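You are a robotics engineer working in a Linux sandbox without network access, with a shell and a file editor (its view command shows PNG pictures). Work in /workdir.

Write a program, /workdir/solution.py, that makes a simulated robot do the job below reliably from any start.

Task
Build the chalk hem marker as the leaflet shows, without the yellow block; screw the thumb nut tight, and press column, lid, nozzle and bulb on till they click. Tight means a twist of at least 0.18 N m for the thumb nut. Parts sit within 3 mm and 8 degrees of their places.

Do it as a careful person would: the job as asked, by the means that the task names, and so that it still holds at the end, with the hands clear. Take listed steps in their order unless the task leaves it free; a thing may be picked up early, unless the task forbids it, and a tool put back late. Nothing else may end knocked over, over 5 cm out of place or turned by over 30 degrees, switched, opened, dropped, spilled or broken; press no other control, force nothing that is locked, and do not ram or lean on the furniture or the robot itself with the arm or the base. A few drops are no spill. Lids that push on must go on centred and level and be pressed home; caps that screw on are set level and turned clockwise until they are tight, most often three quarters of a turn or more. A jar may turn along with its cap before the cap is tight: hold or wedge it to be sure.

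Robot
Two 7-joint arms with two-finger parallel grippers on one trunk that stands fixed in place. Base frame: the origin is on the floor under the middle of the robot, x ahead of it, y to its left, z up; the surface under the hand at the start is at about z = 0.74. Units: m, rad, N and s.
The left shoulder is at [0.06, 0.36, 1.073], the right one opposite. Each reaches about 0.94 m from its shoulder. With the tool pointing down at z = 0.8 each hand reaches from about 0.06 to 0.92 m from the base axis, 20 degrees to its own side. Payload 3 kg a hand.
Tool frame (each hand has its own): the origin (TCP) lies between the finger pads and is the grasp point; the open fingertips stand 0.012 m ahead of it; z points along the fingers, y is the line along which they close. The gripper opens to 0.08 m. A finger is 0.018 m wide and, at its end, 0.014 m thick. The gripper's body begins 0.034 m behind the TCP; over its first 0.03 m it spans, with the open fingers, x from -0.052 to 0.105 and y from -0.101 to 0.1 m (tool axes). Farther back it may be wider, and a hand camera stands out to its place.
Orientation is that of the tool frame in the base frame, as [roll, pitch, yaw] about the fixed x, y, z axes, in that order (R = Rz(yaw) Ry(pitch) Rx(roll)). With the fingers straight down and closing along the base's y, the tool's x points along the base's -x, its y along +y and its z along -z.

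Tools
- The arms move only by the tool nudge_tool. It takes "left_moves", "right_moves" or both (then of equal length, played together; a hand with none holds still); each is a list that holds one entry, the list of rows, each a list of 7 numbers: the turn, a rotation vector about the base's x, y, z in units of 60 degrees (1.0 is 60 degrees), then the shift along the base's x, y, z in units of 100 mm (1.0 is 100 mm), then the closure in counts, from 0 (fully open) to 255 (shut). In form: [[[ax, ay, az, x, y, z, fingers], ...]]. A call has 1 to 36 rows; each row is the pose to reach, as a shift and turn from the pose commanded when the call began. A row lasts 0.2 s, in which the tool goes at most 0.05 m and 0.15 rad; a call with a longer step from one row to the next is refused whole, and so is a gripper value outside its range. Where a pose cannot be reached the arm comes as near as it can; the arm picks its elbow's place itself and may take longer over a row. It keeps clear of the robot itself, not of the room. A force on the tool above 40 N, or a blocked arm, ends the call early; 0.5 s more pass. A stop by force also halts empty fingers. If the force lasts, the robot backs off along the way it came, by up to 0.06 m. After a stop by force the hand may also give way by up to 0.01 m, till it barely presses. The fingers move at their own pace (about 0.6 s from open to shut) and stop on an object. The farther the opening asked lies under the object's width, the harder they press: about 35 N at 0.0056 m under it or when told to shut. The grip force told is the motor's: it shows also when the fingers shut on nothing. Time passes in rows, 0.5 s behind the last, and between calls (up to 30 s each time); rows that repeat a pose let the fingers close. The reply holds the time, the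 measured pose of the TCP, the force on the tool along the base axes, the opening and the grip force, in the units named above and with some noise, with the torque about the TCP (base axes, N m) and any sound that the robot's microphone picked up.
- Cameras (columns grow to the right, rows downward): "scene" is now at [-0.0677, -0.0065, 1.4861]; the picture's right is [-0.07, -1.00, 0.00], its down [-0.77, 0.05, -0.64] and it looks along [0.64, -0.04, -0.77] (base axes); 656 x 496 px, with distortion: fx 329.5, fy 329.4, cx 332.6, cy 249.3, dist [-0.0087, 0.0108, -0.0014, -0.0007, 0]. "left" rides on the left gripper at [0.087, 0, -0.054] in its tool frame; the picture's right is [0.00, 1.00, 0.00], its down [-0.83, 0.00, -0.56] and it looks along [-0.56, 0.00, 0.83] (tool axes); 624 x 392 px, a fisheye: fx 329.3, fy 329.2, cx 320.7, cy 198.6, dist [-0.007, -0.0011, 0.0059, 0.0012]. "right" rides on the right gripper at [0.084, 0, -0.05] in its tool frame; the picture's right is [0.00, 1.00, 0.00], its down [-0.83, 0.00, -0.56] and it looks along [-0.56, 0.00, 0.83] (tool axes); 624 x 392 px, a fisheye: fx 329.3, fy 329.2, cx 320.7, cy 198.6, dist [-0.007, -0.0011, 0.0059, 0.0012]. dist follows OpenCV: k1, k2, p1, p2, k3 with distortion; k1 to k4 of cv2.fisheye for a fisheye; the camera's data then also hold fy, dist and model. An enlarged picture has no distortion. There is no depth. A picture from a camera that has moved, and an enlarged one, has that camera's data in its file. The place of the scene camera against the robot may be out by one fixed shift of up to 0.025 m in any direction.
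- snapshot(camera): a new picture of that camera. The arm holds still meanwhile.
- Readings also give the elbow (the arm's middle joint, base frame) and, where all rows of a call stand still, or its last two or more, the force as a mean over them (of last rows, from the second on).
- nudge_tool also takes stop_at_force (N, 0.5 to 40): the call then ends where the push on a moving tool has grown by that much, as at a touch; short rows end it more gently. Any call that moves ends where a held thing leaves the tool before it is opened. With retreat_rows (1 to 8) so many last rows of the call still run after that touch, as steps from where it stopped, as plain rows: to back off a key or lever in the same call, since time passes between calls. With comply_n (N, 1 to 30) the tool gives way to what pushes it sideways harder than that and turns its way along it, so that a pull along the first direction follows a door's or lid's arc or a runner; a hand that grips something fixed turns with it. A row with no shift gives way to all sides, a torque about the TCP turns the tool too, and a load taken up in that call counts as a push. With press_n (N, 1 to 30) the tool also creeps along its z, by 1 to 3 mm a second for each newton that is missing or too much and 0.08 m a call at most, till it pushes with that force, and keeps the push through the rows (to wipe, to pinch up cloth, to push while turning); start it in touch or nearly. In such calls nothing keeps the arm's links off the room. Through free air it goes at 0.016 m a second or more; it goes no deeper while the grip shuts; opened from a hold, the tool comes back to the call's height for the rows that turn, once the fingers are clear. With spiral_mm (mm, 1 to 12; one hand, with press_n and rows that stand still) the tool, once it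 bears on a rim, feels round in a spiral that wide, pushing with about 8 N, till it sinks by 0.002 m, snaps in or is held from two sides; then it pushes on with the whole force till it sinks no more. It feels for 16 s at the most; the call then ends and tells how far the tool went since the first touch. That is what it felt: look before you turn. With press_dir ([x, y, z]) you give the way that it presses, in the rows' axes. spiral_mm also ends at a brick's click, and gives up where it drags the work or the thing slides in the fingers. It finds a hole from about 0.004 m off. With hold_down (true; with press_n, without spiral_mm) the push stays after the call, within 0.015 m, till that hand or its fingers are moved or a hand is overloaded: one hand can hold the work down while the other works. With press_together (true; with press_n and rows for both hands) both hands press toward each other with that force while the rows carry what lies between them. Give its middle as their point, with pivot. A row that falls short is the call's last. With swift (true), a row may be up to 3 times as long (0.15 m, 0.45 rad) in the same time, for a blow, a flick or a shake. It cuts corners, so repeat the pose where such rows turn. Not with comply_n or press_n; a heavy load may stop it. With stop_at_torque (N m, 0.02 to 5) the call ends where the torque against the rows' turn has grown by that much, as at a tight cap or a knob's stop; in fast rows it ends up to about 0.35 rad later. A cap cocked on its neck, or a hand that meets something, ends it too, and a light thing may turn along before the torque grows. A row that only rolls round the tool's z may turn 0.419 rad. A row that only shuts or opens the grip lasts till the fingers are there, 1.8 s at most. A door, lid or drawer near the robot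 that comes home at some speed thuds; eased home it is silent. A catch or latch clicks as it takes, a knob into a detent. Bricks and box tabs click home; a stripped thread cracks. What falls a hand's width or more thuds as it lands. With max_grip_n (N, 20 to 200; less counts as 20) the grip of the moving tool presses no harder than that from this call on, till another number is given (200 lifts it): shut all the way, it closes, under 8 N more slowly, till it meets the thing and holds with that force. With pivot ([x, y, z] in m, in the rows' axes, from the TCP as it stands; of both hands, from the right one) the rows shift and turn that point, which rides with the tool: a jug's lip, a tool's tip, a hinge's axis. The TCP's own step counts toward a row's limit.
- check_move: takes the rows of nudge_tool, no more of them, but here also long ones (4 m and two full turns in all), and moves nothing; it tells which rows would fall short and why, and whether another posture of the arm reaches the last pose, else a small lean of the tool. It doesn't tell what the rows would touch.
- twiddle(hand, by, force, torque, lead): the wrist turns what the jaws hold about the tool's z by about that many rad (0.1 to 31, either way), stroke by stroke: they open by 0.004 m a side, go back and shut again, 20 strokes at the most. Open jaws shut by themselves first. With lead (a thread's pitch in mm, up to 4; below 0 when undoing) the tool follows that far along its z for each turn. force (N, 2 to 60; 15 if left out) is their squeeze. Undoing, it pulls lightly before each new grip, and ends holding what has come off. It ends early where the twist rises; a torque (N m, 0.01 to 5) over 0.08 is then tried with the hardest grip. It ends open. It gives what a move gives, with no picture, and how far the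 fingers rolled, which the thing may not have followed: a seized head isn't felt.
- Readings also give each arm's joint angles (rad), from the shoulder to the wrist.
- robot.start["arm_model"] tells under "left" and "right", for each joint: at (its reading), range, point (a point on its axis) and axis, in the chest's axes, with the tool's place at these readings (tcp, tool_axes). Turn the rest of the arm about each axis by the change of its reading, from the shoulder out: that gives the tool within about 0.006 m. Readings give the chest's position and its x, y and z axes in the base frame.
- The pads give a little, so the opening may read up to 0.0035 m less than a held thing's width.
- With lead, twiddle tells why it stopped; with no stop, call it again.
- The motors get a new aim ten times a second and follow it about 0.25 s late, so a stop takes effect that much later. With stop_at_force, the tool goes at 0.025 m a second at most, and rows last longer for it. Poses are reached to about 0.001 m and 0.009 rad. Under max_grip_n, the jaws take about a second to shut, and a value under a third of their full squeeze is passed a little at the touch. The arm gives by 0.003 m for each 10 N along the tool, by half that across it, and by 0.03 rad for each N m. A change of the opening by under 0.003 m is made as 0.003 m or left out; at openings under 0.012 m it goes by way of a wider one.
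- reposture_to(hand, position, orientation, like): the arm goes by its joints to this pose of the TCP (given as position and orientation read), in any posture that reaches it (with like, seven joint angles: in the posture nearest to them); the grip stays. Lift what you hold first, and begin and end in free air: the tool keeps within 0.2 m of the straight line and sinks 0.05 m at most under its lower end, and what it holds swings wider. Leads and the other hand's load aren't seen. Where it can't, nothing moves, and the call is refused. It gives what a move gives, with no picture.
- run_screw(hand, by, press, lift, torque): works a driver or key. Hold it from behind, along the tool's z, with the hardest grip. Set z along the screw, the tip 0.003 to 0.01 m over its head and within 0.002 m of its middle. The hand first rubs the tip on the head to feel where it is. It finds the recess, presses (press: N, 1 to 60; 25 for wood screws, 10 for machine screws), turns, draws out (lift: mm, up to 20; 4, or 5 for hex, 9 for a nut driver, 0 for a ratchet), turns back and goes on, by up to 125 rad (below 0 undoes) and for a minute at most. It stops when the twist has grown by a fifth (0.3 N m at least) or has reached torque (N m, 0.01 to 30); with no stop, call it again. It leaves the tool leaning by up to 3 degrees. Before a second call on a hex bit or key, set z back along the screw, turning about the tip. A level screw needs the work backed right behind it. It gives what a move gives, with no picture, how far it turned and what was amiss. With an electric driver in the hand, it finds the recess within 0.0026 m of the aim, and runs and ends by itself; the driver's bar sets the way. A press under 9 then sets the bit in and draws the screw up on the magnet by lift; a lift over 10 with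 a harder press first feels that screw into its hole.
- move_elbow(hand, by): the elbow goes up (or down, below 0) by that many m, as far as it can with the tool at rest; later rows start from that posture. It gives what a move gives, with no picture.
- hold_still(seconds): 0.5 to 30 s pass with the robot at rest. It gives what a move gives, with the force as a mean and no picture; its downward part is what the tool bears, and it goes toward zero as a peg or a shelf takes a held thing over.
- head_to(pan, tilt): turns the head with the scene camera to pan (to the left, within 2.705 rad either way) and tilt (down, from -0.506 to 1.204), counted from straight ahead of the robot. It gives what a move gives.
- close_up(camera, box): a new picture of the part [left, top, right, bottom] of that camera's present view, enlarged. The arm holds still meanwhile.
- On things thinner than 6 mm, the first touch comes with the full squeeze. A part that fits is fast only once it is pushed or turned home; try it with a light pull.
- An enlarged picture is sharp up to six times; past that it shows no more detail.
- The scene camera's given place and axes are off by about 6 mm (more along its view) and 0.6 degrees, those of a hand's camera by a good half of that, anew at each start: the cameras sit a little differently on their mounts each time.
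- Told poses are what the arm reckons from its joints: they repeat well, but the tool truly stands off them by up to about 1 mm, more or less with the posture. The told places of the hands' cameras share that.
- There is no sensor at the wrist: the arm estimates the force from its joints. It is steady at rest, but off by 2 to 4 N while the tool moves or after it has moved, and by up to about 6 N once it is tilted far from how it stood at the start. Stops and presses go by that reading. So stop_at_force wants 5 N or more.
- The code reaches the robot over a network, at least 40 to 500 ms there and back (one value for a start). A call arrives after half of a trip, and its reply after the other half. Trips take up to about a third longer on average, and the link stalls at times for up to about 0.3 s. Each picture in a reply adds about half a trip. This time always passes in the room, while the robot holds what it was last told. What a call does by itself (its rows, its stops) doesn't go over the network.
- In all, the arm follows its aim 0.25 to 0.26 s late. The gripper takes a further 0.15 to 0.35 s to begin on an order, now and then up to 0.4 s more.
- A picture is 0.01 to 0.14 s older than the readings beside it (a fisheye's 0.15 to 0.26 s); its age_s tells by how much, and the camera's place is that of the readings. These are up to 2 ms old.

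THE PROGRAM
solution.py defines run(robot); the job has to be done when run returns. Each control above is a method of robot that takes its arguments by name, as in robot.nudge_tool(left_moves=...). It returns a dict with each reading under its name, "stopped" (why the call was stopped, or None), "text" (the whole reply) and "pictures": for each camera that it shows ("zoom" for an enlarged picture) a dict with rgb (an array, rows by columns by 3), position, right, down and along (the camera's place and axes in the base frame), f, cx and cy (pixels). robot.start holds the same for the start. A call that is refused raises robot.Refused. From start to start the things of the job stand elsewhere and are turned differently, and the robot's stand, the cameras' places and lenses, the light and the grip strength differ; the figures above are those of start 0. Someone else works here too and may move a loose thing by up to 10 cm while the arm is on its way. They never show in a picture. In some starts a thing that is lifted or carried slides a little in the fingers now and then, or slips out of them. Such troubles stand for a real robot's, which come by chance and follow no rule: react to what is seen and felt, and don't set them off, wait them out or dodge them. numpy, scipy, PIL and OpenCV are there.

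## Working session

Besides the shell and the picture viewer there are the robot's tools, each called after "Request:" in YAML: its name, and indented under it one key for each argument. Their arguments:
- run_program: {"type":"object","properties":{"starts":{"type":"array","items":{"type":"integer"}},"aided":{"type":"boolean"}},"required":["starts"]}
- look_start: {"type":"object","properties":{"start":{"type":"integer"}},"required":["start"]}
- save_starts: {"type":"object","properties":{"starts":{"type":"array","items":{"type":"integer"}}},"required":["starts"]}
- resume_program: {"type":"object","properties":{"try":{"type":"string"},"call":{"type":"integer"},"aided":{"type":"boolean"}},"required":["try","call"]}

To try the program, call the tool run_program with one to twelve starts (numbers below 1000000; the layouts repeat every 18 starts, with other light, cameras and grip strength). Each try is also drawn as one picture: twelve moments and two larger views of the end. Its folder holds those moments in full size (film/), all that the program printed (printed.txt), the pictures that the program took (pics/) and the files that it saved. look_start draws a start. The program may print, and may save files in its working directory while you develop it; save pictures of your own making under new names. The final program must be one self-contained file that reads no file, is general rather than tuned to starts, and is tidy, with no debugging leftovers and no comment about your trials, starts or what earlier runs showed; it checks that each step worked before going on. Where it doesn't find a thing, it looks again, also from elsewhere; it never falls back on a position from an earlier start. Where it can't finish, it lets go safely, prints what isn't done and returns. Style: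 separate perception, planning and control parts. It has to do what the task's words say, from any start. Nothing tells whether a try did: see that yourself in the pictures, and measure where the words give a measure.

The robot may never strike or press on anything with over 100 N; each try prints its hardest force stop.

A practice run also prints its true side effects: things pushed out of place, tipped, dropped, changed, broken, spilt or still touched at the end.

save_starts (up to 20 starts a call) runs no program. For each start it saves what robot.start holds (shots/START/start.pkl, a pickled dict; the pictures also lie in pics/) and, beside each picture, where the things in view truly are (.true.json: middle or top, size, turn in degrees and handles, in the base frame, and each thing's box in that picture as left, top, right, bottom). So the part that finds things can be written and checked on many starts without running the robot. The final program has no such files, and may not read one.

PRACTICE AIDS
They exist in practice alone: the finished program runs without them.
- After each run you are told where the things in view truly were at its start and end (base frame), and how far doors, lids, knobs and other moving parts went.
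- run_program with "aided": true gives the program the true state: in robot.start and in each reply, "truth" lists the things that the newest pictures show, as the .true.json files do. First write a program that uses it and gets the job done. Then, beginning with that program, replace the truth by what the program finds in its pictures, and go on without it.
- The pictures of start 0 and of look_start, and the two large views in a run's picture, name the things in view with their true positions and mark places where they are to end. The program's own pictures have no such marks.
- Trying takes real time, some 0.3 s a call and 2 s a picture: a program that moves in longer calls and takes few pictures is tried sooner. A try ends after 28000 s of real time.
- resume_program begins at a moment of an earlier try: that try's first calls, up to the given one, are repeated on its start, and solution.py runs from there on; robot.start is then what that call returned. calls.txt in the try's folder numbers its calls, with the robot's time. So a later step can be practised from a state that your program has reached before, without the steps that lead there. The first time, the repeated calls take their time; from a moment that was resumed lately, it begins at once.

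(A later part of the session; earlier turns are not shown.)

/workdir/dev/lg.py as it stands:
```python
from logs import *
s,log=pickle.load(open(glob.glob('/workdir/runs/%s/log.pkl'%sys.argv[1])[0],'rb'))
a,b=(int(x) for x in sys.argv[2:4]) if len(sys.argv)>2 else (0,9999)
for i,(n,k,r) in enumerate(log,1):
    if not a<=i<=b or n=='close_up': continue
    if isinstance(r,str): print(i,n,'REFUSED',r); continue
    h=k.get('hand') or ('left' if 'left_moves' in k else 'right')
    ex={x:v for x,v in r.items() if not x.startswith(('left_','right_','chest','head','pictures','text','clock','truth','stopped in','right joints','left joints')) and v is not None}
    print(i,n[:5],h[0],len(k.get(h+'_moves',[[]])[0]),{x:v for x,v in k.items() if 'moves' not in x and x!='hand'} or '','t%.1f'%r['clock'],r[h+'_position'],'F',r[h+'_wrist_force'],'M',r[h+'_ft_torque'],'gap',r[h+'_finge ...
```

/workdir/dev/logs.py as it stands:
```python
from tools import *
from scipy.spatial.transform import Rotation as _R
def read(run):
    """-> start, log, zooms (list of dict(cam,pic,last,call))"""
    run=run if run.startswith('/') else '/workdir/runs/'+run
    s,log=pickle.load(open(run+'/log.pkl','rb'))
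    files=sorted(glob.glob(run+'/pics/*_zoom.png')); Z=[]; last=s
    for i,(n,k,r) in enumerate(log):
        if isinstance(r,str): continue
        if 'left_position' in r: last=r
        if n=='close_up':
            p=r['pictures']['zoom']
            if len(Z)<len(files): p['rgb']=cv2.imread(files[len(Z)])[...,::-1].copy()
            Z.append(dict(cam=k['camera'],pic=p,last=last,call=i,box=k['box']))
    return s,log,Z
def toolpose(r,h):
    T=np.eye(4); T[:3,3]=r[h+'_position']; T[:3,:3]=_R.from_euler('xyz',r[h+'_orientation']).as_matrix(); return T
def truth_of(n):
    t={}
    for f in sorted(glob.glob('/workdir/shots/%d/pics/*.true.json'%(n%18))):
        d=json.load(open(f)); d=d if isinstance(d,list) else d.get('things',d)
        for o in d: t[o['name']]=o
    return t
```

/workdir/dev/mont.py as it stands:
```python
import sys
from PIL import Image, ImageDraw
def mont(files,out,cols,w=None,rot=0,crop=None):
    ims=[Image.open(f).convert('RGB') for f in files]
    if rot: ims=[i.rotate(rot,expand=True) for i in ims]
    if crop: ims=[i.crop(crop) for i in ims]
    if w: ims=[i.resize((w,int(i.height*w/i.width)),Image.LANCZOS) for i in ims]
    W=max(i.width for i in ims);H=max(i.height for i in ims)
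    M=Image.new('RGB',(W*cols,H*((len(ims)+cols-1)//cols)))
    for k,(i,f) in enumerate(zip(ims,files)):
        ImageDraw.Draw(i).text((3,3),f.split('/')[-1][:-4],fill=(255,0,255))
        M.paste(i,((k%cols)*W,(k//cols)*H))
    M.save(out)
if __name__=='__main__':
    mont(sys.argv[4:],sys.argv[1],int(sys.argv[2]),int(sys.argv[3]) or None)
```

```bash
cd /workdir; cat src/80_look.py
```

```text
# =============================================================================
# Looking: cameras taken to where they see what is wanted
# =============================================================================

def box_points(middle, half):
    return middle + np.array(list(itertools.product((-1, 1), repeat=3))) * half


def levelled(board):
    return frame((*board[:2, 3], BOARD_TOP), turn(heading(board) * Z))


class Lookout:
    """Keeps the world up to date."""

    def __init__(self, rig):
        self.rig, self.world = rig, rig.world
        self.false_leads = {name: [] for name in SYMMETRY}     # where a part seemed to be and was not

    def overview(self):
        """A sharp view of the whole table from the scene camera."""
        self.rig.park()
        regions = [box_points((0.125, 0, 0), (0.375, 0.5, 0)) + np.repeat([0, 0.28], 4)[:, None] * Z]
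        regions += [box_points((x, y, 0), (0.15, 0.17, 0)) for x in (-0.12, 0.12) for y in (0.33, 0, -0.33)]
        view = mosaic([self.rig.scene.picture(np.eye(4), carry(self.world.board, region), 2) for region in regions])
        view.grey = self.rig.scene.grey = board_grey(view, self.world)
        return view

    def survey(self):
        """Finds the board, the leaflet and the parts, and brings the three cameras to agree."""
        world, scene = self.world, self.rig.scene
        self.rig.park()
        world.poses = {"rests": world.board}
        rough = find_board(scene.picture(np.eye(4), box_points((0.62, 0, BOARD_TOP), (0.32, 0.62, 0)))).pose
        world.move(levelled(rough) @ inverse(world.board))
        view = self.overview()
        board = find_board(view).pose
        world.move(levelled(board) @ inverse(world.board))
        scene.mount = view.mount = world.board @ inverse(board) @ scene.mount
        world.poses["leaflet"] = find_leaflet(view, world)[0]
        find_parts(view, world, list(SYMMETRY), world.board[:3, 3])
        if "base" not in world.poses:
            self.search("base")
        self.register()

    def register(self):
        """Calibrates the hands' cameras, and moves the world to where they see the base and the board."""
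        world, views = self.world, []
        for arm in self.rig.arms.values():
            self.view_from(world.middle("base"), 0.27, ["base"], [view.camera[:3, 2] for view in views], arm=arm)
            wide = arm.picture(carry(world.board, box_points((0, 0, 0), (0.17, 0.41, 0))))
            arm.camera.grey = wide.grey = board_grey(wide, world)
            self.calibrate(arm)
            wide.mount = arm.camera.mount
            close = arm.picture(box_points(world.middle("base"), (0.11, 0.11, 0.01)))
            views += [wide, close]
        found = locate("base", close, world)
        if not found:
            raise Trouble("the hands do not see the base")
        slack = [3 * MM] * 3 + [0.1 * DEG, 0.1 * DEG, 2 * DEG]
        base = fit_pose(SHAPES["base"], frame(found.pose[:3, 3], turn(heading(found.pose) * Z)),
                        views[1::2], slack, world.screens(["base"])).pose
        motion = frame(base[:3, 3] - world.poses["base"][:3, 3])
        motion[2, 3] = base[2, 3] - world.board[2, 3]
        board = fit_pose(BOARD, motion @ world.board, [without_lines(view, 5) for view in views[::2]],
                         [1 * MM] * 3 + [0.1 * DEG, 0.1 * DEG, 1 * DEG], world.bodies(), 6 * MM, pivot=carry(inverse(world.board), base[:3, 3])).pose
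        motion = turned(motion, turn((heading(board) - heading(world.board)) * Z), base[:3, 3])
        world.move(motion)
        world.poses["base"] = frame(base[:3, 3], turn(heading(base) * Z))
        self.rig.scene.mount = motion @ self.rig.scene.mount

    def calibrate(self, arm):
        views = [arm.picture(carry(arm.tool, box_points((0, y, 0.002), (0.012, 0.012, 0.012))), 14) for y in (-0.045, 0.045)]
        for view in views:
            view.tool, view.hand_bodies = np.eye(4), []
        fit = calibrate_mount(views)
        NOTE(f"{arm.hand} camera: support {fit.support:.2f}", ((inverse(arm.camera.told) @ fit.pose)[:3, 3] / MM).round(1))
        arm.camera.mount = fit.pose

    def refresh(self):
        """Finds the marker and the loose parts anew; what has not moved keeps its finer pose."""
        world, view = self.world, self.overview()
        bare = world.without(set(SYMMETRY) - set(world.built))
        base = Finder(view, bare.without(["base"]), world.middle("base")).again("base", world.poses["base"])
        if base.score < SURE:
            other = locate("base", view, world.without(set(SYMMETRY) - {"base"}))
            base = other if other and other.score > base.score else base
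        if base.score > SIGHTED and apart("base", base.pose, world.poses["base"]) > 4 * MM:
            world.correct("base", base.pose)
        loose = [name for name in SYMMETRY if name not in world.built]
        before, trusted = {name: world.poses.pop(name) for name in loose if name in world.poses}, set(loose) - world.doubtful
        found = find_parts(view, world, loose, world.board[:3, 3])
        for name, pose in before.items():
            if name in found and apart(name, found[name].pose, pose) < 5 * MM and name in trusted:
                world.poses[name] = pose
                world.doubtful.discard(name)
            elif name not in found or (name in trusted and found[name].score < SURE):
                world.poses[name] = pose
                world.doubtful.add(name)
        NOTE("refresh", round(base.score, 2), {name: (round(s.score, 2), name in before and round(apart(name, s.pose, before[name]) / MM)) for name, s in found.items()}, "missing", [name for name in loose if name not in world.poses])
        DRAW(view, world.bodies(), "refresh")

    def search(self, name):
        """Looks for a part that the scene camera does not show: where it fell, round the marker, then all over the table."""
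        world = self.world
        spots = [np.r_[arm.lost_at[:2], world.board[2, 3]] for arm in self.rig.arms.values() if arm.lost_at is not None]
        spots += [world.middle("base")] * 3 if "base" in world.poses else []
        close = len(spots)
        spots += list(carry(world.board, [(x, y, 0) for y in (0.2, 0.42, -0.2, -0.42, 0) for x in (-0.07, 0.2)]))
        sides = []
        for k, spot in enumerate(spots):
            try:
                arm = self.view_from(spot, 0.26, list(world.poses), sides if k < close else (), (40 if k < close else 25) * DEG)
                view = arm.picture(box_points(spot, (0.17, 0.17, 0)))
                sides.append(view.camera[:3, 2])
                lead = Finder(view, world, spot).search([name]).get(name)
                NOTE("search", lead and (round(lead.score, 2), lead.middle.round(3)))
                DRAW(view, world.bodies() + ([(SHAPES[name], lead.pose)] if lead else []), "search")
                if lead and all(np.linalg.norm(lead.middle - other) > 0.01 for other in self.false_leads[name]):
                    world.poses[name] = lead.pose
                    world.doubtful.add(name)
                    self.study(name)
                    return
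            except Trouble:
                continue
        self.false_leads[name].clear()
        raise Trouble(f"the {name} is nowhere to be seen")

    def close_view(self, arm, name):
        return arm.picture(box_points(self.world.middle(name), np.array([1, 1, 0.4]) * (SHAPES[name].radius + 0.02)), 0)

    def study(self, name):
        """Looks at a loose part from two sides, to be sure of how it lies."""
        world, views, guesses = self.world, [], []
        for _ in range(2):
            arm = self.view_from(world.middle(name), 0.13 + SHAPES[name].radius, [name],
                                 [view.camera[:3, 2] for view in views], 40 * DEG)
            views.append(self.close_view(arm, name))
            sighting = locate(name, views[-1], world)
            if sighting:
                world.poses[name] = sighting.pose
                guesses.append(sighting.pose)
        pairs = [[fit_freely(name, guess, view, world) for view in views] for guess in guesses]
        pair = max(pairs, key=lambda pair: sum(sighting.score for sighting in pair), default=[])
        NOTE("study", name, [[(round(s.score, 2), round(angle_between(s.pose[:3, 2], Z) / DEG)) for s in pair] for pair in pairs], pair and DELTA(pair[0].pose, pair[1].pose))
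        for view, s in zip(views, pair):
            DRAW(view, [(SHAPES[name], s.pose)], f"study {name} {s.score:.2f}")
        if not pair or max(sighting.score for sighting in pair) < 0.5:
            self.false_leads[name].append(world.middle(name))
            del world.poses[name]
            raise Trouble(f"the {name} is not where it seemed to be")
        best, other = sorted(pair, key=lambda sighting: -sighting.score)
        agree = other.score > 0.5 and apart(name, best.pose, other.pose) < 5 * MM
        world.poses[name] = midway(name, best.pose, other.pose) if agree else best.pose
        world.doubtful.discard(name)

    def inspect(self, arm, name):
        """Measures a loose part and its neighbours from where the hand is."""
        world, shape, before = self.world, SHAPES[name], self.world.poses[name]
        view = self.close_view(arm, name)
        sighting = locate(name, view, world)
        NOTE("inspect", name, sighting and (round(sighting.score, 2), ((sighting.middle - world.middle(name)) / MM).round(1), round(angle_between(sighting.pose[:3, 2], Z) / DEG, 1)))
        if not sighting:
            DRAW(view, world.bodies(), f"{name} gone")
            del world.poses[name]
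            raise Trouble(f"the {name} is not where it was")
        world.poses[name] = pose = sighting.pose
        rest = lying_flat(name, pose, world)
        if rest is not None:
            world.poses[name] = anchored(settled(name, pose), rest, shape.middle, view, 0)
        elif apart(name, pose, before) < 5 * MM:
            world.poses[name] = at_depth_of(pose, before, shape.middle, view)
        else:
            world.doubtful.add(name)
        DRAW(view, world.bodies(), f"{name} {sighting.score:.2f}")
        near = [other for other in SYMMETRY if other in world.poses and other not in world.built + [name]
                and np.linalg.norm(world.middle(other) - world.middle(name)) < SHAPES[other].radius + 0.07]
        if near:
            view = arm.picture(np.concatenate([carry(world.poses[other], SHAPES[other].corners) for other in near]), 25)
            for other in near:
                seen = Finder(view, world.without([other]), world.middle(other)).again(other, world.poses[other])
                if seen.score > SURE:
                    world.poses[other] = seen.pose

    def sight_held(self, arm, name):
        """Measures how a part sits between the fingers; tells whether it shows there."""
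        shape, hold = arm.cargo
        core = shape.corners[np.linalg.norm(shape.corners[:, :2], axis=1) < 0.04]
        view = arm.picture(carry(arm.tool @ hold, core), 22)
        held = fit_held(shape, hold, view, self.world.screens(), 5 * DEG if name in SQUASH else 1.5 * DEG)
        NOTE("held", name, round(held.support, 2), DELTA(hold, held.pose))
        DRAW(view, [(shape, view.tool @ held.pose)], f"{name} {held.support:.2f}")
        if held.support > SIGHTED:
            arm.cargo = shape, held.pose
        return held.support > SIGHTED

    def sight_seat(self, arm, step, hover):
        """Measures a held part and what takes it, from near a pose that hovers over its seat."""
        world, guides = self.world, guide_spots(step, self.world)
        spots = np.concatenate(list(guides.values()))
        self.rig.go(arm, plan_sight(arm.model, arm.camera.mount, hover, spots, Obstacles(world), world.bodies(guides),
                                    arm.gap, arm.cargo))
        if not self.sight_held(arm, step.name):
            raise Trouble(f"the {step.name} does not show between the fingers")
        view = arm.picture(np.r_[spots, spots - 0.02 * Z], 25)
        view.hand_bodies.append((arm.cargo[0], view.tool @ arm.cargo[1]))
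        self.follow_marker({name: points.mean(0) for name, points in guides.items()}, view)

    def follow_marker(self, spots, view):
        """Measures parts of the marker, each at a spot; the rest of the marker moves with the first."""
        world = self.world
        for name, spot in spots.items():
            guide = fit_built(name, world.poses[name], spot, view, world.screens([name]))
            NOTE("guide", name, round(guide.support, 2), guide.count, DELTA(world.poses[name], guide.pose))
            if guide.support < SIGHTED:
                DRAW(view, world.bodies(), f"{name} gone")
                raise Trouble(f"the {name} is not where it was")
            if name == next(iter(spots)):
                world.correct(name, guide.pose)
            world.poses[name] = guide.pose
        DRAW(view, world.bodies(), f"guide {guide.support:.2f}")

    def look_at_guide(self, step):
        """Looks for a part on its own guide. Gives the arm that looked, and whether the part is down in its place."""
        world, shape, seat = self.world, SHAPES[step.name], seat_of(step, self.world)
        top = shifted(seat, step.entry * MM * Z)
        arm = self.view_from(carry((seat + top) / 2, shape.middle), 0.13 + shape.radius + step.entry * MM / 2,
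                             [step.name, step.on], slant=40 * DEG)
        view = arm.picture(np.r_[carry(seat, shape.corners), carry(top, shape.corners)], 25)
        sighting = fit_on_guide(step, seat, view, world.screens([step.name]))
        NOTE("on guide", round(sighting.score, 2), DELTA(seat, sighting.pose))
        DRAW(view, world.bodies([step.name]) + [(shape, sighting.pose)], f"{step.name} on guide {sighting.score:.2f}")
        if sighting.score < 0.55:
            return arm, False
        seated = (sighting.pose - seat)[2, 3] < step.reach - step.drop * MM + 1.5 * MM
        world.poses[step.name] = shifted(sighting.pose, (seat - sighting.pose)[2, 3] * seated * Z)
        world.doubtful.discard(step.name)
        return arm, seated

    def check_seat(self, arm, step):
        """Whether a part that was let go sits in its place, as seen from where the hand is."""
        world, shape = self.world, SHAPES[step.name]
        seat = world.poses[step.name]
        view = arm.picture(carry(seat, shape.corners), 25)
        slack = [1 * MM, 1 * MM, 2 * MM, 2 * DEG, 2 * DEG, 0.01 * DEG if step.symmetry == ROUND else 3 * DEG]
        fit = fit_pose(shape, seat, [view], slack, world.screens([step.name]), 2.5 * MM)
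        score = rate(step.name, fit.pose, view, world.screens([step.name]))
        NOTE("seated", step.name, round(fit.support, 2), round(score, 2), fit.count, DELTA(seat, fit.pose))
        DRAW(view, world.bodies([step.name]) + [(shape, fit.pose)], f"{step.name} seated {fit.support:.2f}")
        found = anchored(fit.pose, seat, shape.middle, view)
        if (score < SIGHTED or np.linalg.norm((found - seat)[:2, 3]) > 4 * MM or abs((fit.pose - seat)[2, 3]) > 4 * MM
                or angle_between(fit.pose[:3, 2], Z) > 6 * DEG):
            return False
        world.poses[step.name] = turned(found, swing(found[:3, 2], Z), carry(found, shape.middle))
        world.poses[step.name][2, 3] = seat[2, 3]
        return True

    def review(self):
        """The steps whose parts, though they are out in the open, cannot be seen in their places from any side."""
        world, sides = self.world, []
        missed = [step for step in STEPS if step.name in ("nut", "jar", "lid", "nozzle", "pipe", "bulb")]
        while missed and len(sides) < 3:
            arm = self.view_from(world.middle("lid"), 0.22, world.built, sides, 48 * DEG)
            view = arm.picture(carry(world.poses["carriage"], SHAPES["carriage"].corners), 25)
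            sides.append(view.camera[:3, 2])
            self.follow_marker({"carriage": carry(world.poses["carriage"], np.r_[CUP, 5] * MM)}, view)
            missed = [step for step in missed if not self.check_seat(arm, step)]
        return missed

    def view_from(self, target, distance, subjects, avoid=(), slant=34 * DEG, arm=None):
        """Takes a hand to where its camera sees a target on the subjects; gives its arm."""
        first = arm or self.rig.arm_for(target)
        for arm in [first] + [other for other in self.rig.arms.values() if other is not first and arm is None]:
            pose = plan_view(arm.model, arm.camera.mount, arm.tool, target, distance, Obstacles(self.world),
                             self.world.bodies(subjects), OPEN, avoid, slant)
            if pose is not None:
                arm.opening = OPEN
                self.rig.go(arm, pose)
                return arm
        raise Trouble(f"no hand has a view of the {subjects[0]}")
```

```bash
cd /workdir; cat src/85_handle.py src/90_job.py; cat dev/tail.py
```

```text
# =============================================================================
# Handling
# =============================================================================

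TOUCH = 8               # the force (N) that counts as meeting something
PRESSES = (22, 32)      # the forces (N) with which a click is sought
TIGHT = 0.18            # the twist (N m) that the nut has to bear
STROKE = 4.4            # the turn (rad) of one stroke on the nut
NUT_GAP, NUT_GRIP = 0.042, 0.023    # the opening asked between strokes, and in them


class Handler:
    """Picks parts up, puts them down and fits them."""

    def __init__(self, rig, lookout):
        self.rig, self.lookout, self.world = rig, lookout, rig.world
        self.fast = set()       # the parts that have clicked or are tight
        self.taken = None       # the part that was picked up last, and where it lay

    def approach(self, name, plan):
        """Plans a transfer and brings the open hand behind its grasp, with the part seen from there."""
        world, transfer = self.world, None
        for _ in range(5):
            if name not in world.poses:
                self.lookout.search(name)
            if name in world.doubtful:
                self.lookout.study(name)
                transfer = None
            busy = next((hand for hand, arm in self.rig.arms.items() if not arm.parked), None)
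            transfer = transfer or plan(self.rig.models, world, name, busy)
            if not transfer:
                world.doubtful.add(name)
                raise Trouble(f"there is no way to take the {name}")
            arm = self.rig.arms[transfer.hand]
            NOTE("plan", name, transfer.hand, transfer.final, round(transfer.cost, 1), "slant", round(angle_between(transfer.pick[:3, 2], -Z) / DEG), round(angle_between((transfer.goal @ transfer.grip.tool)[:3, 2], -Z) / DEG), "tcp", (transfer.grip.tool[:3, 3] / MM).round(1))
            arm.opening = transfer.opening
            self.rig.go(arm, backed(transfer.pick, BACK_OFF))
            self.lookout.inspect(arm, name)
            transfer = adapted(transfer, arm.model, world, name)
            if transfer and name not in world.doubtful and arm.near(backed(transfer.pick, BACK_OFF), 0.012, 0.15):
                return transfer
        raise Trouble(f"the {name} does not keep still")

    def grasp(self, arm, name, transfer):
        grip, squash = transfer.grip, SQUASH.get(name, 0)
        arm.opening = transfer.opening
        arm.glide(backed(transfer.pick, BACK_OFF - 0.01), 0.02)
        blocked = arm.creep(transfer.pick, TOUCH) and not arm.near(transfer.pick, 2 * MM)
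        if not blocked:
            arm.set_fingers(grip.width - squash if squash else 0)
        NOTE("grasp", name, blocked, arm.gap, arm.reading("finger_force"), DELTA(transfer.pick, arm.tool))
        if blocked or not arm.gripping or not -3 * MM - squash < arm.gap - grip.width < 2 * MM:
            self.release(arm, transfer.opening, backed(arm.aim, BACK_OFF))
            arm.model.shunned.append(transfer.pick)
            self.world.doubtful.add(name)
            raise Trouble(f"the fingers did not close on the {name}")
        shape = SHAPES[name]
        if squash:
            shape = shape.squashed(grip.tool[:3, 1], arm.gap / grip.width, grip.tool[:3, 3])
        short = carry(inverse(arm.tool), transfer.pick[:3, 3]) * (1, 0, 1)
        arm.cargo = shape, shifted(inverse(grip.tool), short)
        self.taken = name, transfer.pick @ inverse(grip.tool)
        del self.world.poses[name]
        self.fast.discard(name)
        self.rig.link.clicked = False
        arm.glide(shifted(arm.aim, 0.012 * Z), 0.006)

    def release(self, arm, opening, retreat):
        arm.cargo = None
        arm.set_fingers(opening)
        arm.glide(retreat, settle=SETTLE)

    def set_down(self, arm, name, goal):
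        """Puts the held part down at a pose on the board, or as near to it as it comes."""
        shape = SHAPES[name]
        self.rig.go(arm, shifted(goal, 0.02 * Z) @ inverse(arm.cargo[1]))
        self.lookout.sight_held(arm, name)
        tool = goal @ inverse(arm.cargo[1])
        arm.glide(shifted(tool, 0.012 * Z), 0.01)
        touched = arm.creep(shifted(tool, -3 * MM * Z), 6, 1.5 * MM)
        NOTE("set down", touched, DELTA(tool, arm.tool))
        self.world.poses[name] = pose = self.world.rested(shape, settled(name, arm.tool @ arm.cargo[1]))
        if pose[2, 2] < 0.99:
            self.world.doubtful.add(name)
        self.release(arm, min(arm.gap + 2 * RELEASE, OPEN), backed(arm.aim, BACK_OFF))

    def put_back(self):
        """Sets what a hand holds down where it was taken from."""
        for arm in self.rig.arms.values():
            if arm.cargo:
                self.set_down(arm, *self.taken)

    def let_go(self):
        """Lowers what a hand still holds till it meets something, and lets go of it there."""
        for arm in self.rig.arms.values():
            if arm.cargo:
                arm.creep(shifted(arm.aim, (self.world.board[2, 3] - arm.aim[2, 3]) * Z), TOUCH)
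                self.release(arm, min(arm.gap + RELEASE, OPEN), shifted(arm.aim, 0.06 * Z))

    def fit(self, arm, step, transfer):
        """Brings the held part onto its guide and down it, presses it if it clicks, and lets go."""
        world, entry = self.world, step.entry * MM

        def seat():
            return nearest_spin(seat_of(step, world), step.symmetry, transfer.goal)

        def tool_at(height):
            return shifted(seat(), height * Z) @ inverse(arm.cargo[1])

        for _ in range(3):
            self.lookout.sight_seat(arm, step, tool_at(entry + HOVER))
            arm.glide(tool_at(entry + HOVER), 0.01)
            arm.trim(tool_at(entry + 3 * MM))
            if self.insert(arm, step, tool_at(0)):
                break
            arm.glide(shifted(arm.aim, (tool_at(entry + HOVER) - arm.aim)[2, 3] * Z), 0.005)
        else:
            arm.model.shunned.append(tool_at(0))
            raise Trouble(f"the {step.name} did not go in")
        if step.name in SQUASH:
            arm.set_fingers(0)
        if step.fixing == "clicks":
            self.press(arm, step)
        clear = shifted(arm.aim, (tool_at(entry + HOVER + 0.015) - arm.aim)[2, 3] * Z)
        world.poses[step.name] = seat_of(step, world)
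        self.release(arm, transfer.grip.width + RELEASE, clear)

    def finish(self, arm, step):
        """Makes a part that was let go on its guide fast, and sees that it sits in its place."""
        try:
            if step.fixing == "screws" and step.name not in self.fast:
                arm = self.screw(arm, step)
            if step.fixing == "clicks" and step.name not in self.fast:
                arm = self.press_on_top(arm, step)
            if not self.lookout.check_seat(arm, step):
                raise Trouble(f"the {step.name} does not sit in its place")
        except Trouble:
            del self.world.poses[step.name]
            raise
        self.world.built.append(step.name)

    def insert(self, arm, step, home):
        """Lowers the held part along its guide toward the tool pose home; tells whether it went in."""
        def height():
            return (arm.tool - home)[2, 3]

        lowest = step.drop * MM if step.drop else -4 * MM
        for feels in range(3):
            if feels:
                arm.feel()
                NOTE("feel", DELTA(home, arm.tool), EXTRA(self.rig.link.readings))
            if height() > lowest + 1 * MM and not (feels and height() < step.reach):
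                met = arm.creep(shifted(arm.aim, (lowest - height()) * Z), TOUCH, 2 * MM)
                NOTE("down", met, DELTA(home, arm.tool), arm.reading("wrist_force"), self.rig.link.readings.get("heard"))
            if height() < step.reach:
                return True
            if feels and height() > (step.entry - 2) * MM:
                break
        return False

    def press(self, arm, step):
        """Pushes straight down, each time harder, till the part has clicked."""
        for force in PRESSES:
            before = arm.tool
            arm.creep(shifted(arm.aim, -0.018 * Z), force, 1 * MM)
            NOTE("press", force, DELTA(before, arm.tool), arm.reading("wrist_force"), self.rig.link.readings.get("heard"))
            if self.rig.link.clicked:
                self.fast.add(step.name)
                return

    def hover_over(self, first, step, point, opening, without=()):
        """Takes a hand, fingers down, to a little over a point. Gives its arm, and its pose with the tips at the point."""
        for arm in sorted(self.rig.arms.values(), key=lambda arm: arm is not first):
            pose = plan_upright(arm.model, arm.tool, point + FINGERTIP * Z, Obstacles(self.world, without), opening)
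            if pose is not None:
                arm.opening = opening
                self.rig.go(arm, shifted(pose, 0.025 * Z))
                return arm, pose
        raise Trouble(f"the {step.name} cannot be reached from above")

    def press_on_top(self, arm, step):
        """Presses a part home with the shut fingers of the given arm or the other; gives the one that did it."""
        arm, pose = self.hover_over(arm, step, self.top_of(step.name) + 5 * MM * Z, 0, [step.name])
        arm.creep(shifted(pose, -8 * MM * Z), TOUCH, 2 * MM)
        self.press(arm, step)
        arm.opening = 0.04
        arm.glide(shifted(pose, 0.04 * Z), settle=SETTLE)
        return arm

    def screw(self, arm, step):
        """Runs the nut that sits on its stud down with a light grip, and tightens it; gives the arm that did it."""
        world = self.world
        arm, pose = self.hover_over(arm, step, seat_of(step, world)[:3, 3] + 2.5 * MM * Z, NUT_GAP)
        before, view = seat_of(step, world), arm.picture(carry(world.poses["sleeve"], SHAPES["sleeve"].corners), 25)
        self.lookout.follow_marker({"sleeve": self.top_of("sleeve")}, view)
        world.poses[step.name] = seat_of(step, world)
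        pose = shifted(pose, (world.poses[step.name] - before)[:3, 3])
        arm.glide(shifted(pose, 0.02 * Z))
        try:
            if arm.creep(pose, TOUCH):
                raise Trouble("the fingers do not get round the nut")
            for strokes in (9, 1, 1, 1, 1, 1, 2, 2):
                for _ in range(strokes):
                    arm.wind_back(STROKE)
                    self.twist(arm, STROKE, LIGHT)
                if self.tighten(arm):
                    self.fast.add(step.name)
                    return arm
            raise Trouble("the nut did not get tight")
        finally:
            self.release(arm, NUT_GAP, shifted(arm.aim, 0.04 * Z))

    def twist(self, arm, angle, squeeze):
        """One clockwise stroke. Gives the twist that the nut bears at its end: the torque that goes as the fingers open."""
        for _ in range(3):
            arm.opening, arm.squeeze = NUT_GRIP, squeeze
            arm.roll(angle, angle / 3 if squeeze == HARD else 0.4)
            gap, loaded = arm.gap, arm.reading("ft_torque")[2]
            arm.squeeze = HARD
            arm.set_fingers(NUT_GAP)
            NOTE("twist", angle, gap, round(loaded - arm.reading("ft_torque")[2], 2), arm.tool[:3, 3].round(4), self.rig.link.readings.get("heard"))
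            if abs(gap - STEP_OF["nut"].pinches[0].width * MM) < 2.5 * MM:
                return loaded - arm.reading("ft_torque")[2]
            arm.wind_back(STROKE)
        raise Trouble("the nut is not between the fingers")

    def tighten(self, arm):
        """Short, slow strokes with the hardest grip; tells whether three of them found the nut tight."""
        arm.wind_back(STROKE)
        firm = slack = 0
        while firm < 3 and slack < firm + 2:
            bears = self.twist(arm, 0.16, HARD) >= TIGHT
            firm, slack = firm + bears, slack + (not bears)
        return firm == 3

    def top_of(self, name):
        return carry(self.world.poses[name], SHAPES[name].corners[:, 2].max() * Z)


# =============================================================================
# The job
# =============================================================================

TRIES = 8       # how often a piece of work is begun anew


class Job:
    def __init__(self, robot):
        self.rig = Rig(robot)
        self.world = self.rig.world
        self.lookout = Lookout(self.rig)
        self.handler = Handler(self.rig, self.lookout)

    def build(self):
        self.persist(self.lookout.survey, self.rig.park)
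        for step in STEPS:
            self.bring_out(step)
        for step in STEPS:
            self.do(step)
        for step in self.persist(self.lookout.review, self.lookout.refresh):
            self.world.built.remove(step.name)
            del self.world.poses[step.name]
            self.do(step, troubled=True)

    def persist(self, work, recover, troubled=False):
        """Gives what the work gives; after trouble it recovers and begins anew."""
        for attempt in range(TRIES):
            try:
                if troubled or attempt:
                    recover()
                return work()
            except Trouble as trouble:
                NOTE("TROUBLE", trouble)
                if attempt == TRIES - 1:
                    raise
                print(f"Looking again: {trouble}.")

    def bring_out(self, step):
        """Lays a step's part in the open if the marker would come to stand in the way to it."""
        def work():
            if will_be_shut_in(self.rig.models, self.world, step.name):
                self.transfer(step, plan_afresh)

        self.persist(work, self.take_stock)

    def do(self, step, troubled=False):
        def work():
            for _ in range(4):
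                if step.name not in self.world.built:
                    self.transfer(step, plan_transfer)
            if step.name not in self.world.built:
                raise Trouble(f"the {step.name} does not come to lie so that it can be fitted")

        self.persist(work, functools.partial(self.recover, step), troubled)

    def transfer(self, step, plan):
        """Takes a step's part, and fits it or sets it down for a better grip."""
        transfer = self.handler.approach(step.name, plan)
        arm = self.rig.arms[transfer.hand]
        self.handler.grasp(arm, step.name, transfer)
        if transfer.final:
            self.handler.fit(arm, step, transfer)
            self.handler.finish(arm, step)
        else:
            self.handler.set_down(arm, step.name, transfer.goal)

    def take_stock(self):
        self.handler.put_back()
        self.lookout.refresh()

    def recover(self, step):
        """Empties the hands and looks at everything anew; a part that has got to its place is finished there."""
        self.take_stock()
        if step.name not in self.world.poses or step.name in self.world.doubtful:
            arm, seated = self.lookout.look_at_guide(step)
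            if seated:
                self.handler.finish(arm, step)

    def wind_up(self):
        """Empties the hands, takes them out of the way, and tells what is not done."""
        for chore in (self.handler.put_back, self.handler.let_go, self.rig.park):
            try:
                chore()
            except Trouble as trouble:
                print(f"While clearing the hands: {trouble}.")
        missing = [step.name for step in STEPS if step.name not in self.world.built]
        loose = [step.name for step in STEPS if step.fixing != "rests" and step.name not in self.handler.fast]
        for fault, names in (("not fitted", missing), ("not made fast", [name for name in loose if name not in missing])):
            if names:
                print(f"Not done; {fault}: {', '.join(names)}.")
        if not missing and not loose:
            print("The hem marker is built.")


def run(robot):
    job = Job(robot)
    try:
        job.build()
    except Trouble as trouble:
        print(f"Giving up: {trouble}.")
    finally:
        job.wind_up()


# ---- development only ----
import pickle as _pickle, time as _time, traceback as _tb
class _Recorder:
    def __init__(s, robot):
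        s._r=robot; s.start=robot.start; s.Refused=robot.Refused; s.log=[]; s.base=0; s.t0=_time.time()
    def __getattr__(s,name):
        f=getattr(s._r,name)
        def g(**k):
            try: r=f(**k)
            except s.Refused as e:
                s.log.append((name,k,str(e))); raise
            q=dict(r); q['pictures']={c:{a:b for a,b in p.items() if a!='rgb'} for c,p in r.get('pictures',{}).items()}
            s.log.append((name,k,q))
            if r.get('clock',0)>_CAP: raise SystemError('time cap')
            return r
        return g
_run=run
_CAP=1700
TRIES=6
def run(robot):
    rec=_Recorder(robot)
    globals()['REC']=rec
    try: _run(rec)
    finally:
        _pickle.dump((rec.start,rec.log),open('log.pkl','wb'))
        print('real %.0f s, cpu %.0f s'%(_time.time()-rec.t0,_time.process_time()))
_N=[0]
def NOTE(*a):
    with open('notes.txt','a') as f: print('[%d]'%(len(REC.log)+REC.base),*a,file=f)
def DELTA(a,b):
    return 'd%s r%s'%(' '.join('%.1f'%v for v in (b-a)[:3,3]*1e3),' '.join('%.1f'%v for v in turn_vector(b[:3,:3]@a[:3,:3].T)/DEG))
def EXTRA(r): return {k:(v[:70] if isinstance(v,str) and k=='stopped' and 'force on the tool changed' in v else v) for k,v in r.items() if not k.startswith(('left_','right_','chest','head','pictures','text','clock','truth','stopped in','left joints','right joints')) and v is not None}
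SOUND=EXTRA
def DRAW(view,bodies,label):
    im=np.ascontiguousarray(np.clip(view.image*1.2,0,255).astype(np.uint8))
    for i,(sh,T) in enumerate(bodies):
        if len(sh.edge_ends)<3 or sh is SHAPES['leaflet'] or not view.inside(view.project(carry(T,sh.probes))).any(): continue
        l=outline(sh,T,view,[b for j,b in enumerate(bodies) if j!=i],count=150)
        for q,r in zip(l.pixels,l.rim): cv2.circle(im,(int(q[0]*16),int(q[1]*16)),16,(0,255,0) if r else (255,0,255),-1,cv2.LINE_AA,4)
    im=np.ascontiguousarray(im[::-1,::-1]); cv2.putText(im,label,(5,28),0,.9,(255,255,0),2,cv2.LINE_AA)
    cv2.imwrite('d%03d_%d.jpg'%(len(REC.log)+REC.base,_N[0]),im[...,::-1]); _N[0]+=1
_do=Job.do
def _do_marked(self,step,troubled=False):
    r=self.rig
    st=dict(start=r.link.robot.start,readings={k:v for k,v in r.link.readings.items() if k!='pictures'},board=r.world.board,poses=r.world.poses,built=r.world.built,doubtful=r.world.doubtful,scene=(r.scene.mount,r.scene.grey),
        arms={h:(a.camera.mount,a.camera.grey,a.aim,a.opening) for h,a in r.arms.items()},call=len(REC.log)+REC.base,fast=self.handler.fast)
    if step.name in r.world.built: return
    if 1:
        _pickle.dump(st,open('cp_%s.pkl'%step.name.split()[0],'wb')); NOTE('=====',step.name,'t=%.0f'%r.link.readings['clock'])
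    _do(self,step,troubled)
Job.do=_do_marked
def _RESUME_HOOK(job,st): pass
np.set_printoptions(legacy='1.25',suppress=True)
```

```bash
cd /workdir; cat dev/ctx.py dev/t20.py dev/ed.py; ls runs | sed 's/_start.*//' | sort | uniq -c | tr '\n' ' '; grep -h "held bulb\|grasp bulb" runs/016_*/notes.txt | cut -c1-110
```

```text
"""Ctx(run, part): world/models at a checkpoint; .view(call) gives the View of that close_up call."""
from logs import *
import os
if not os.environ.get('NOLOAD'): S=load(79)
import _sol as S
from _sol import *
np.set_printoptions(linewidth=200,legacy='1.25',suppress=True)
def DELTA(a,b): return 'd%s r%s'%(' '.join('%.1f'%v for v in (b-a)[:3,3]*1e3),' '.join('%.1f'%v for v in turn_vector(b[:3,:3]@a[:3,:3].T)/DEG))
_logs={}
class Ctx:
    def __init__(s,run,part):
        s.dir='/workdir/runs/'+run; st=s.st=pickle.load(open(s.dir+'/cp_%s.pkl'%part.split()[0],'rb'))
        if run not in _logs: _logs.clear(); _logs[run]=pickle.load(open(s.dir+'/log.pkl','rb'))
        s.start,s.log=_logs[run]; s.files=sorted(glob.glob(s.dir+'/pics/*_zoom.png'))
        s.world=w=World(st['board']); w.poses=dict(st['poses']); w.built=list(st['built']); w.doubtful=set(st['doubtful'])
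        s0=st['start']; s.models={h:ArmModel(s0['arm_model'][h],np.array(s0['chest position'])) for h in HANDS}
        s.told={h:inverse(toolpose(s0,h))@camera_pose(s0['pictures'][h]) for h in HANDS}; s.told['scene']=camera_pose(s0['pictures']['scene'])
        s.notes=open(s.dir+'/notes.txt').read().splitlines()
    def last(s,call): return next(r for n,k,r in s.log[:call][::-1] if not isinstance(r,str) and 'left_position' in r)
    def view(s,call):
        n,k,r=s.log[call-1]; assert n=='close_up',n
        p=dict(r['pictures']['zoom']); p['rgb']=cv2.imread(s.files[sum(x[0]=='close_up' and not isinstance(x[2],str) for x in s.log[:call])-1])[...,::-1].copy()
        c=k['camera']; mount,grey=s.st['scene'] if c=='scene' else s.st['arms'][c][:2]
        v=View(p,camera_pose(p)@inverse(s.told[c]),mount,grey); v.hand=c
        if c!='scene': v.gap=s.last(call)[c+'_finger_gap']; v.hand_bodies=hand_bodies(v.tool,v.gap)
        return v
    def pics(s,a,b): return [i for i in range(a,b+1) if s.log[i-1][0]=='close_up']
def show(items,out='/tmp/m.png',cols=4,w=400):
    sheet([overlay(S,v,b,crop=False,count=200) for v,b,l in items],out,cols,w,[l for v,b,l in items])
from ctx import *
def why(c,name):
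    models,w=c.models,c.world; pose=w.poses[name]
    print('==',name,'mid',w.middle(name).round(3),'in board',carry(inverse(w.board),w.middle(name)).round(3),'z',pose[:3,2].round(2),'y',pose[:3,1].round(2),'low',(carry(pose,SHAPES[name].corners)[:,2]).min().round(4),'base',w.middle('base').round(2),'leaflet',w.poses['leaflet'][:3,3].round(3),round(heading(w.poses['leaflet'])/DEG))
    own=carry(pose,SHAPES[name].points)
    print('  near',{o:round(cKDTree(carry(w.poses[o],SHAPES[o].points)).query(own)[0].min()*1e3) for o in w.poses if o!=name and cKDTree(carry(w.poses[o],SHAPES[o].points)).query(own)[0].min()<0.06})
    pick=pick_end(models,w,name,pose)
    for h in HANDS:
        fin=[g for g in range(len(pick.grips)) if np.isfinite(pick.bounds[h][g].min())]
        ok=[(g,r) for g in fin for r in [pick.best(h,g,20)] if r]
        lean=lambda g:round(angle_between(pick.grips[g].tool[:3,2],-Z)/DEG)
        print('  ',h,'bounds ok',len(fin),'of',len(pick.grips),'pick ok',len(ok),sorted({(round(r[0]),lean(g),round(pick.grips[g].width*1e3)) for g,r in ok})[:8])
        if fin and not ok:
            ob=Obstacles(w,[name]); R=[]
            for g in fin:
                for k in np.flatnonzero(np.isfinite(pick.bounds[h][g])):
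                    T=pick.tools[g,k]; R.append((*np.min([ob.room(backed(T,d),pick.grips[g].width+0.006)[:2] for d in (0,.015,.035,.055)],0),ob.limb_room(models[h],models[h].posture(T)[0]),lean(g),angle_between(T[:3,2],-Z)/DEG))
            R=np.array(R); R[:,:3]*=1e3; print('     best (fingers, body, limb, lean, slant)',R[np.argsort(-np.min(R[:,:3]-(1.2,1.5,15),1))[:3]].round(1).tolist())
def studied(c,name,calls):
    w=c.world; vs=[c.view(k) for k in calls]; out=[]
    for v in vs:
        s=locate(name,v,w); out.append(fit_freely(name,s.pose,v,w))
    w.poses[name]=midway(name,out[0].pose,out[1].pose); return vs
if __name__=='__main__':
    items=[]
    c=Ctx('019_start23','pipe'); c.world.doubtful.add('pipe'); vs=studied(c,'pipe',c.pics(297,300)); why(c,'pipe'); items+=[(v,c.world.bodies(),'23') for v in vs]
    c=Ctx('019_start24','bulb'); vs=studied(c,'bulb',c.pics(346,350)); why(c,'bulb'); items+=[(v,c.world.bodies(),'24') for v in vs]
    show(items)
def sub(path, old, new, count=1):
    path='/workdir/src/'+path if '/' not in path else path
    s=open(path).read()
    assert old in s, (path, old[:60])
    open(path,'w').write(s.replace(old,new,count))
def cut(path, a, b, new):
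    path='/workdir/src/'+path if '/' not in path else path
    s=open(path).read()
    i=s.index(a); j=s.index(b,i) if b else len(s)
    open(path,'w').write(s[:i]+new+s[j:])
      1 002       1 003       1 004       1 005       3 006       8 007       7 008       4 009       2 010       4 011       1 012       2 013       1 014       1 015       8 016       1 017       1 018      12 019 [333] grasp bulb False 0.0276 32.6 d0.3 0.6 -0.4 r0.2 -0.0 0.3
[336] held bulb 0.28 d6.0 0.4 7.4 r-0.6 15.2 -0.1
[338] held bulb 0.3 d5.9 0.9 7.3 r-1.2 14.8 -0.4
[362] grasp bulb False 0.0277 35.1 d0.1 -0.0 0.1 r0.0 -0.1 0.2
[365] held bulb 0.28 d5.5 -0.0 7.0 r-0.5 14.8 0.3
[367] held bulb 0.33 d3.4 -0.3 8.1 r0.4 14.1 0.3
[391] grasp bulb False 0.0287 27.5 d-0.1 0.4 -0.7 r-0.1 -0.1 -0.0
[394] held bulb 0.3 d6.6 -0.0 7.6 r0.4 17.5 -0.3
[396] held bulb 0.34 d-5.0 1.1 -7.5 r1.0 -13.4 -2.4
[420] grasp bulb False 0.0272 35.0 d0.4 0.2 -0.1 r-0.0 -0.1 0.1
[423] held bulb 0.31 d5.2 0.3 6.1 r-0.6 14.1 0.1
[425] held bulb 0.31 d5.3 1.0 6.2 r-2.6 14.2 0.9
[449] grasp bulb False 0.0272 35.2 d0.4 0.4 0.1 r0.2 -0.0 -0.1
[452] held bulb 0.31 d4.8 -0.4 5.7 r1.0 14.0 -0.1
[327] grasp bulb False 0.0287 29.4 d0.0 -0.6 0.5 r0.1 -0.2 0.0
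[330] held bulb 0.31 d6.0 -0.6 7.2 r0.6 15.6 0.1
[332] held bulb 0.3 d6.0 -0.3 7.3 r-0.4 15.7 0.7
[356] grasp bulb False 0.0283 29.9 d-0.2 0.1 -0.6 r0.3 -0.0 -0.1
[359] held bulb 0.29 d5.5 0.3 6.8 r-0.9 15.1 0.5
[361] held bulb 0.29 d5.5 0.8 6.8 r-2.0 15.2 0.9
[385] grasp bulb False 0.0284 31.0 d0.2 -0.6 -0.3 r0.3 0.3 -0.1
[388] held bulb 0.3 d5.6 -0.3 6.9 r1.1 15.1 -0.9
[390] held bulb 0.29 d5.6 0.1 6.9 r0.5 15.2 -1.1
[414] grasp bulb False 0.0278 31.1 d0.1 0.0 -0.6 r-0.2 -0.1 0.1
[417] held bulb 0.29 d5.4 -0.3 6.7 r0.4 15.0 -0.0
[419] held bulb 0.29 d5.4 0.0 6.7 r-0.3 15.0 0.1
[443] grasp bulb False 0.0278 31.0 d0.0 0.5 -0.1 r-0.0 0.1 0.2
[446] held bulb 0.29 d5.5 -0.5 6.8 r-0.1 15.2 0.7
[365] grasp bulb False 0.0284 28.1 d0.2 0.2 0.2 r-0.1 0.0 0.1
[368] held bulb 0.29 d-5.0 0.0 4.8 r-1.2 -0.5 0.5
[370] held bulb 0.28 d2.9 0.2 11.0 r0.4 15.0 -0.7
[396] grasp bulb False 0.0282 30.3 d-0.1 -0.0 0.1 r-0.1 -0.1 -0.0
[399] held bulb 0.25 d-4.6 -0.6 -7.4 r-1.0 -13.6 1.3
[401] held bulb 0.25 d-4.8 0.3 4.4 r0.2 -0.5 -0.5
[427] grasp bulb False 0.0282 29.8 d0.2 0.3 -0.2 r-0.2 0.0 0.0
[430] held bulb 0.23 d-10.5 -1.1 -3.2 r1.6 -14.7 1.6
[432] held bulb 0.29 d-10.7 -0.3 -4.3 r1.2 -16.4 0.6
[457] grasp bulb False 0.0284 30.0 d-0.1 0.3 -0.7 r-0.0 0.1 -0.1
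[460] held bulb 0.27 d1.7 0.1 10.8 r-1.6 14.7 1.5
[462] held bulb 0.27 d1.7 0.2 11.0 r-0.2 14.7 -0.2
[486] grasp bulb False 0.0284 30.2 d-0.1 -0.9 -0.2 r0.0 0.1 -0.2
[489] held bulb 0.24 d2.1 -0.3 10.7 r1.1 15.4 -0.1
[345] grasp bulb True 0.056 0.1 d4.2 -4.6 12.1 r-0.8 -0.7 -0.0
[366] grasp bulb True 0.056 0.0 d4.3 -3.5 10.6 r-0.9 -0.5 0.2
[388] grasp bulb False 0.0258 40.2 d0.8 -0.8 3.4 r-0.3 -0.3 0.1
[391] held bulb 0.92 d1.1 -5.0 1.1 r4.6 -2.0 -6.9
```

```bash
cd /workdir; tail -n 42 runs/019_start32/notes.txt | cut -c1-170
```

```text
[221] study carriage [] []
[224] search (0.46, array([0.496, 0.005, 0.777]))
[228] study carriage [] []
[230] search (0.36, array([ 0.544, -0.057,  0.801]))
[233] search (0.65, array([0.506, 0.01 , 0.771]))
[237] study carriage [] []
[239] search None
[241] search (0.4, array([ 0.537, -0.298,  0.782]))
[246] study carriage [] []
[249] search None
[252] search None
[254] search None
[256] search None
[258] search None
[260] search None
[262] search None
[262] TROUBLE the carriage is nowhere to be seen
[270] refresh 0.83 {'carriage': (0.43, False), 'bulb': (0.97, 0), 'nozzle': (0.95, 1), 'sleeve': (0.95, 0), 'yellow block': (0.93, 1), 'lid': (0.91, 0), 'nut': (0.88, 0),
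[272] on guide 0.36 d-0.5 -0.5 -0.9 r-1.1 -2.4 -0.0
[277] study carriage [] []
[277] TROUBLE the carriage is not where it seemed to be
[285] refresh 0.85 {'bulb': (0.97, 0), 'nozzle': (0.96, 1), 'sleeve': (0.94, 0), 'yellow block': (0.93, 2), 'lid': (0.92, 0), 'nut': (0.88, 0), 'pipe': (0.87, 0), 'jar': 
[287] on guide 0.37 d-0.5 -0.5 -0.4 r-1.2 -3.1 0.0
[289] search (0.37, array([0.538, 0.007, 0.77 ]))
[293] study carriage [] []
[295] search (0.41, array([0.55 , 0.127, 0.764]))
[301] study carriage [] []
[305] search (0.57, array([ 0.529, -0.164,  0.764]))
[310] study carriage [[(0.0, 169), (0.48, 170)]] d0.3 0.6 -0.1 r0.4 -0.7 -0.6
[313] search (0.39, array([0.429, 0.009, 0.764]))
[317] study carriage [] []
[320] search None
[322] search None
[324] search None
[326] search None
[329] search None
[331] search None
[333] search None
[335] search None
[337] search None
[339] search None
[339] TROUBLE the carriage is nowhere to be seen
```

```bash
cd /workdir; grep -n "===== carriage" -A 22 runs/019_start32/notes.txt | cut -c1-150; ls runs/019_start32/d1[6-9]*.jpg runs/019_start32/d20*.jpg | tr '\n' ' ' | sed 's#runs/019_start32/##g'; echo; cat runs/019_*/notes.txt | grep " held " | awk '{n=$3; s=$4; if ($4=="block") s=$5; a[n]=a[n]" "s} END {for (k in a) print k, a[k]}' | cut -c1-200
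```

```text
38:[97] ===== carriage t=206
39-[101] study carriage [[(0.62, 1), (0.73, 1)], [(0.63, 1), (0.73, 1)]] d-0.5 1.8 1.2 r1.1 0.9 0.1
40-[101] plan carriage left True 0.8 slant 0 0 tcp [ 0.  0. 31.]
41-[103] inspect carriage (0.77, array([-0.2, -0.7, -0. ]), 0.3)
42-[106] grasp carriage False 0.0275 35.1 d0.1 0.0 0.2 r-0.2 0.2 -0.1
43-[107] TROUBLE the part slipped out of the left hand
44-[116] refresh 0.95 {'carriage': (0.83, False), 'bulb': (0.97, 0), 'nozzle': (0.95, 1), 'sleeve': (0.94, 0), 'yellow block': (0.93, 2), 'lid': (0.92
45-[118] on guide 0.03 d0.5 0.3 7.9 r-0.2 -0.1 0.6
46-[123] study carriage [[(0.72, 0), (0.77, 0)], [(0.72, 0), (0.77, 0)]] d0.7 0.7 -0.6 r-0.2 -0.6 0.0
47-[123] plan carriage right True 0.9 slant 0 0 tcp [ 0.  0. 31.]
48-[125] inspect carriage (0.72, array([ 0.3,  0.4, -0.3]), 0.4)
49-[128] grasp carriage False 0.0277 34.6 d0.0 0.2 -0.4 r-0.0 0.2 -0.3
50-[132] held carriage 0.63 d0.0 0.1 0.0 r-0.0 0.0 -0.4
51-[133] guide column 0.5 381 d0.1 0.4 0.0 r0.0 0.0 0.7
52-[136] down True d0.2 -0.3 50.1 r-0.2 -0.2 -0.2 [0.5, -0.5, -0.6] None
53-[137] feel d-4.4 0.5 0.7 r-0.0 -1.2 0.3 {'stopped': 'stopped in row 3 (right hand): it sank and bears again, or is held from two sides; the command
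54-[140] seated carriage 0.29 0.28 342 d-0.0 -0.3 0.5 r-2.2 -0.8 0.4
55-[140] TROUBLE the carriage does not sit in its place
56-[148] refresh 0.84 {'bulb': (0.97, 0), 'nozzle': (0.96, 0), 'sleeve': (0.94, 0), 'yellow block': (0.93, 2), 'lid': (0.91, 0), 'nut': (0.89, 0), 'ja
57-[150] on guide 0.36 d-0.3 -0.5 -0.5 r-1.2 -3.2 0.1
58-[152] search (0.39, array([0.537, 0.007, 0.77 ]))
59-[156] study carriage [] []
60-[158] search (0.41, array([0.549, 0.126, 0.764]))
d165_32.jpg d173_33.jpg d180_34.jpg d182_35.jpg d184_36.jpg d186_37.jpg d189_38.jpg d191_39.jpg d193_40.jpg d195_41.jpg d197_42.jpg d199_43.jpg d207_44.jpg d209_45.jpg 
d-1.5  0.6 -1.3
d1.0  1.4 0.7
sieve  0.89 0.94 0.89 0.84 0.88 0.94 0.94 0.88 0.9 0.93 0.92
jar  0.86 0.84 0.85 0.83 0.82 0.85 0.84 0.86 0.76 0.8 0.78 0.87 0.84
column  0.93 0.95 0.93 0.9 0.92 0.87 0.92 0.94 0.69 0.93 0.95 0.46 0.45 0.25 0.67
d-4.4  0.5
d0.6  -4.0
d1.1  1.2
d-1.7  0.9
pipe  0.93 0.99 0.99 0.98 0.98 1.0 0.96 0.94 0.99 0.99
d-2.2  -1.4
d-4.5  -2.9
nut  0.98 0.7 0.95 0.94 0.82 0.91 0.95 0.97 0.71 0.7 0.93
d3.7  2.8
d0.9  1.0
d-1.9  -2.7 -0.1
lid  0.82 0.89 0.87 0.92 0.86 0.82 0.85 0.85 0.85 0.86 0.86
carriage  0.56 0.71 0.75 0.47 0.66 0.65 0.51 0.62 0.5 0.58 0.63 0.74
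red  0.84 0.9 0.88 0.86 0.94 0.93 0.68 0.84 0.95 0.89 0.87 0.74
d-0.2  0.9
bulb  0.57 0.68 0.57 0.74 0.97 0.79 0.6 0.52 0.6
d-3.2  0.7
d-0.4  -1.1 0.0
d-0.5  1.0
d0.0  -1.8 -1.7
d-0.6  1.6
d-2.9  -0.7
d-1.1  0.6
d-3.4  -2.3
d0.1  -1.4 1.5
d-0.7  -1.3
d-1.2  -2.3 -1.4 -0.5
d-4.1  -4.7
d-1.3  1.2 -1.8
d0.3  -2.6
nozzle  0.71 0.78 0.89 0.76 0.77 0.79 0.89 0.76 0.77 0.75 0.79 0.77 0.79 0.99 0.8 0.79 0.72 0.74 0.85 0.8 0.79 0.74 0.77
d-1.4  0.5
d-0.9  0.4 1.0
d-4.2  0.1
sleeve  0.7 0.88 0.91 0.69 0.97 0.79 0.69 0.89 0.86 0.77 0.68
blue  0.93 0.91 0.85 0.83 0.85 0.91 0.75 0.82 0.84 0.8 0.88 0.9
```

```bash
cd /workdir; export OMP_NUM_THREADS=1; R=runs/019_start32; python3 dev/mont.py /tmp/m.png 4 400 $R/d132_* $R/d133_* $R/d140_* $R/d150_*; python3 lg.py 019_start32 134 139 | cut -c1-260
```

```text
python3.13: can't open file '/workdir/lg.py': [Errno 2] No such file or directory
```

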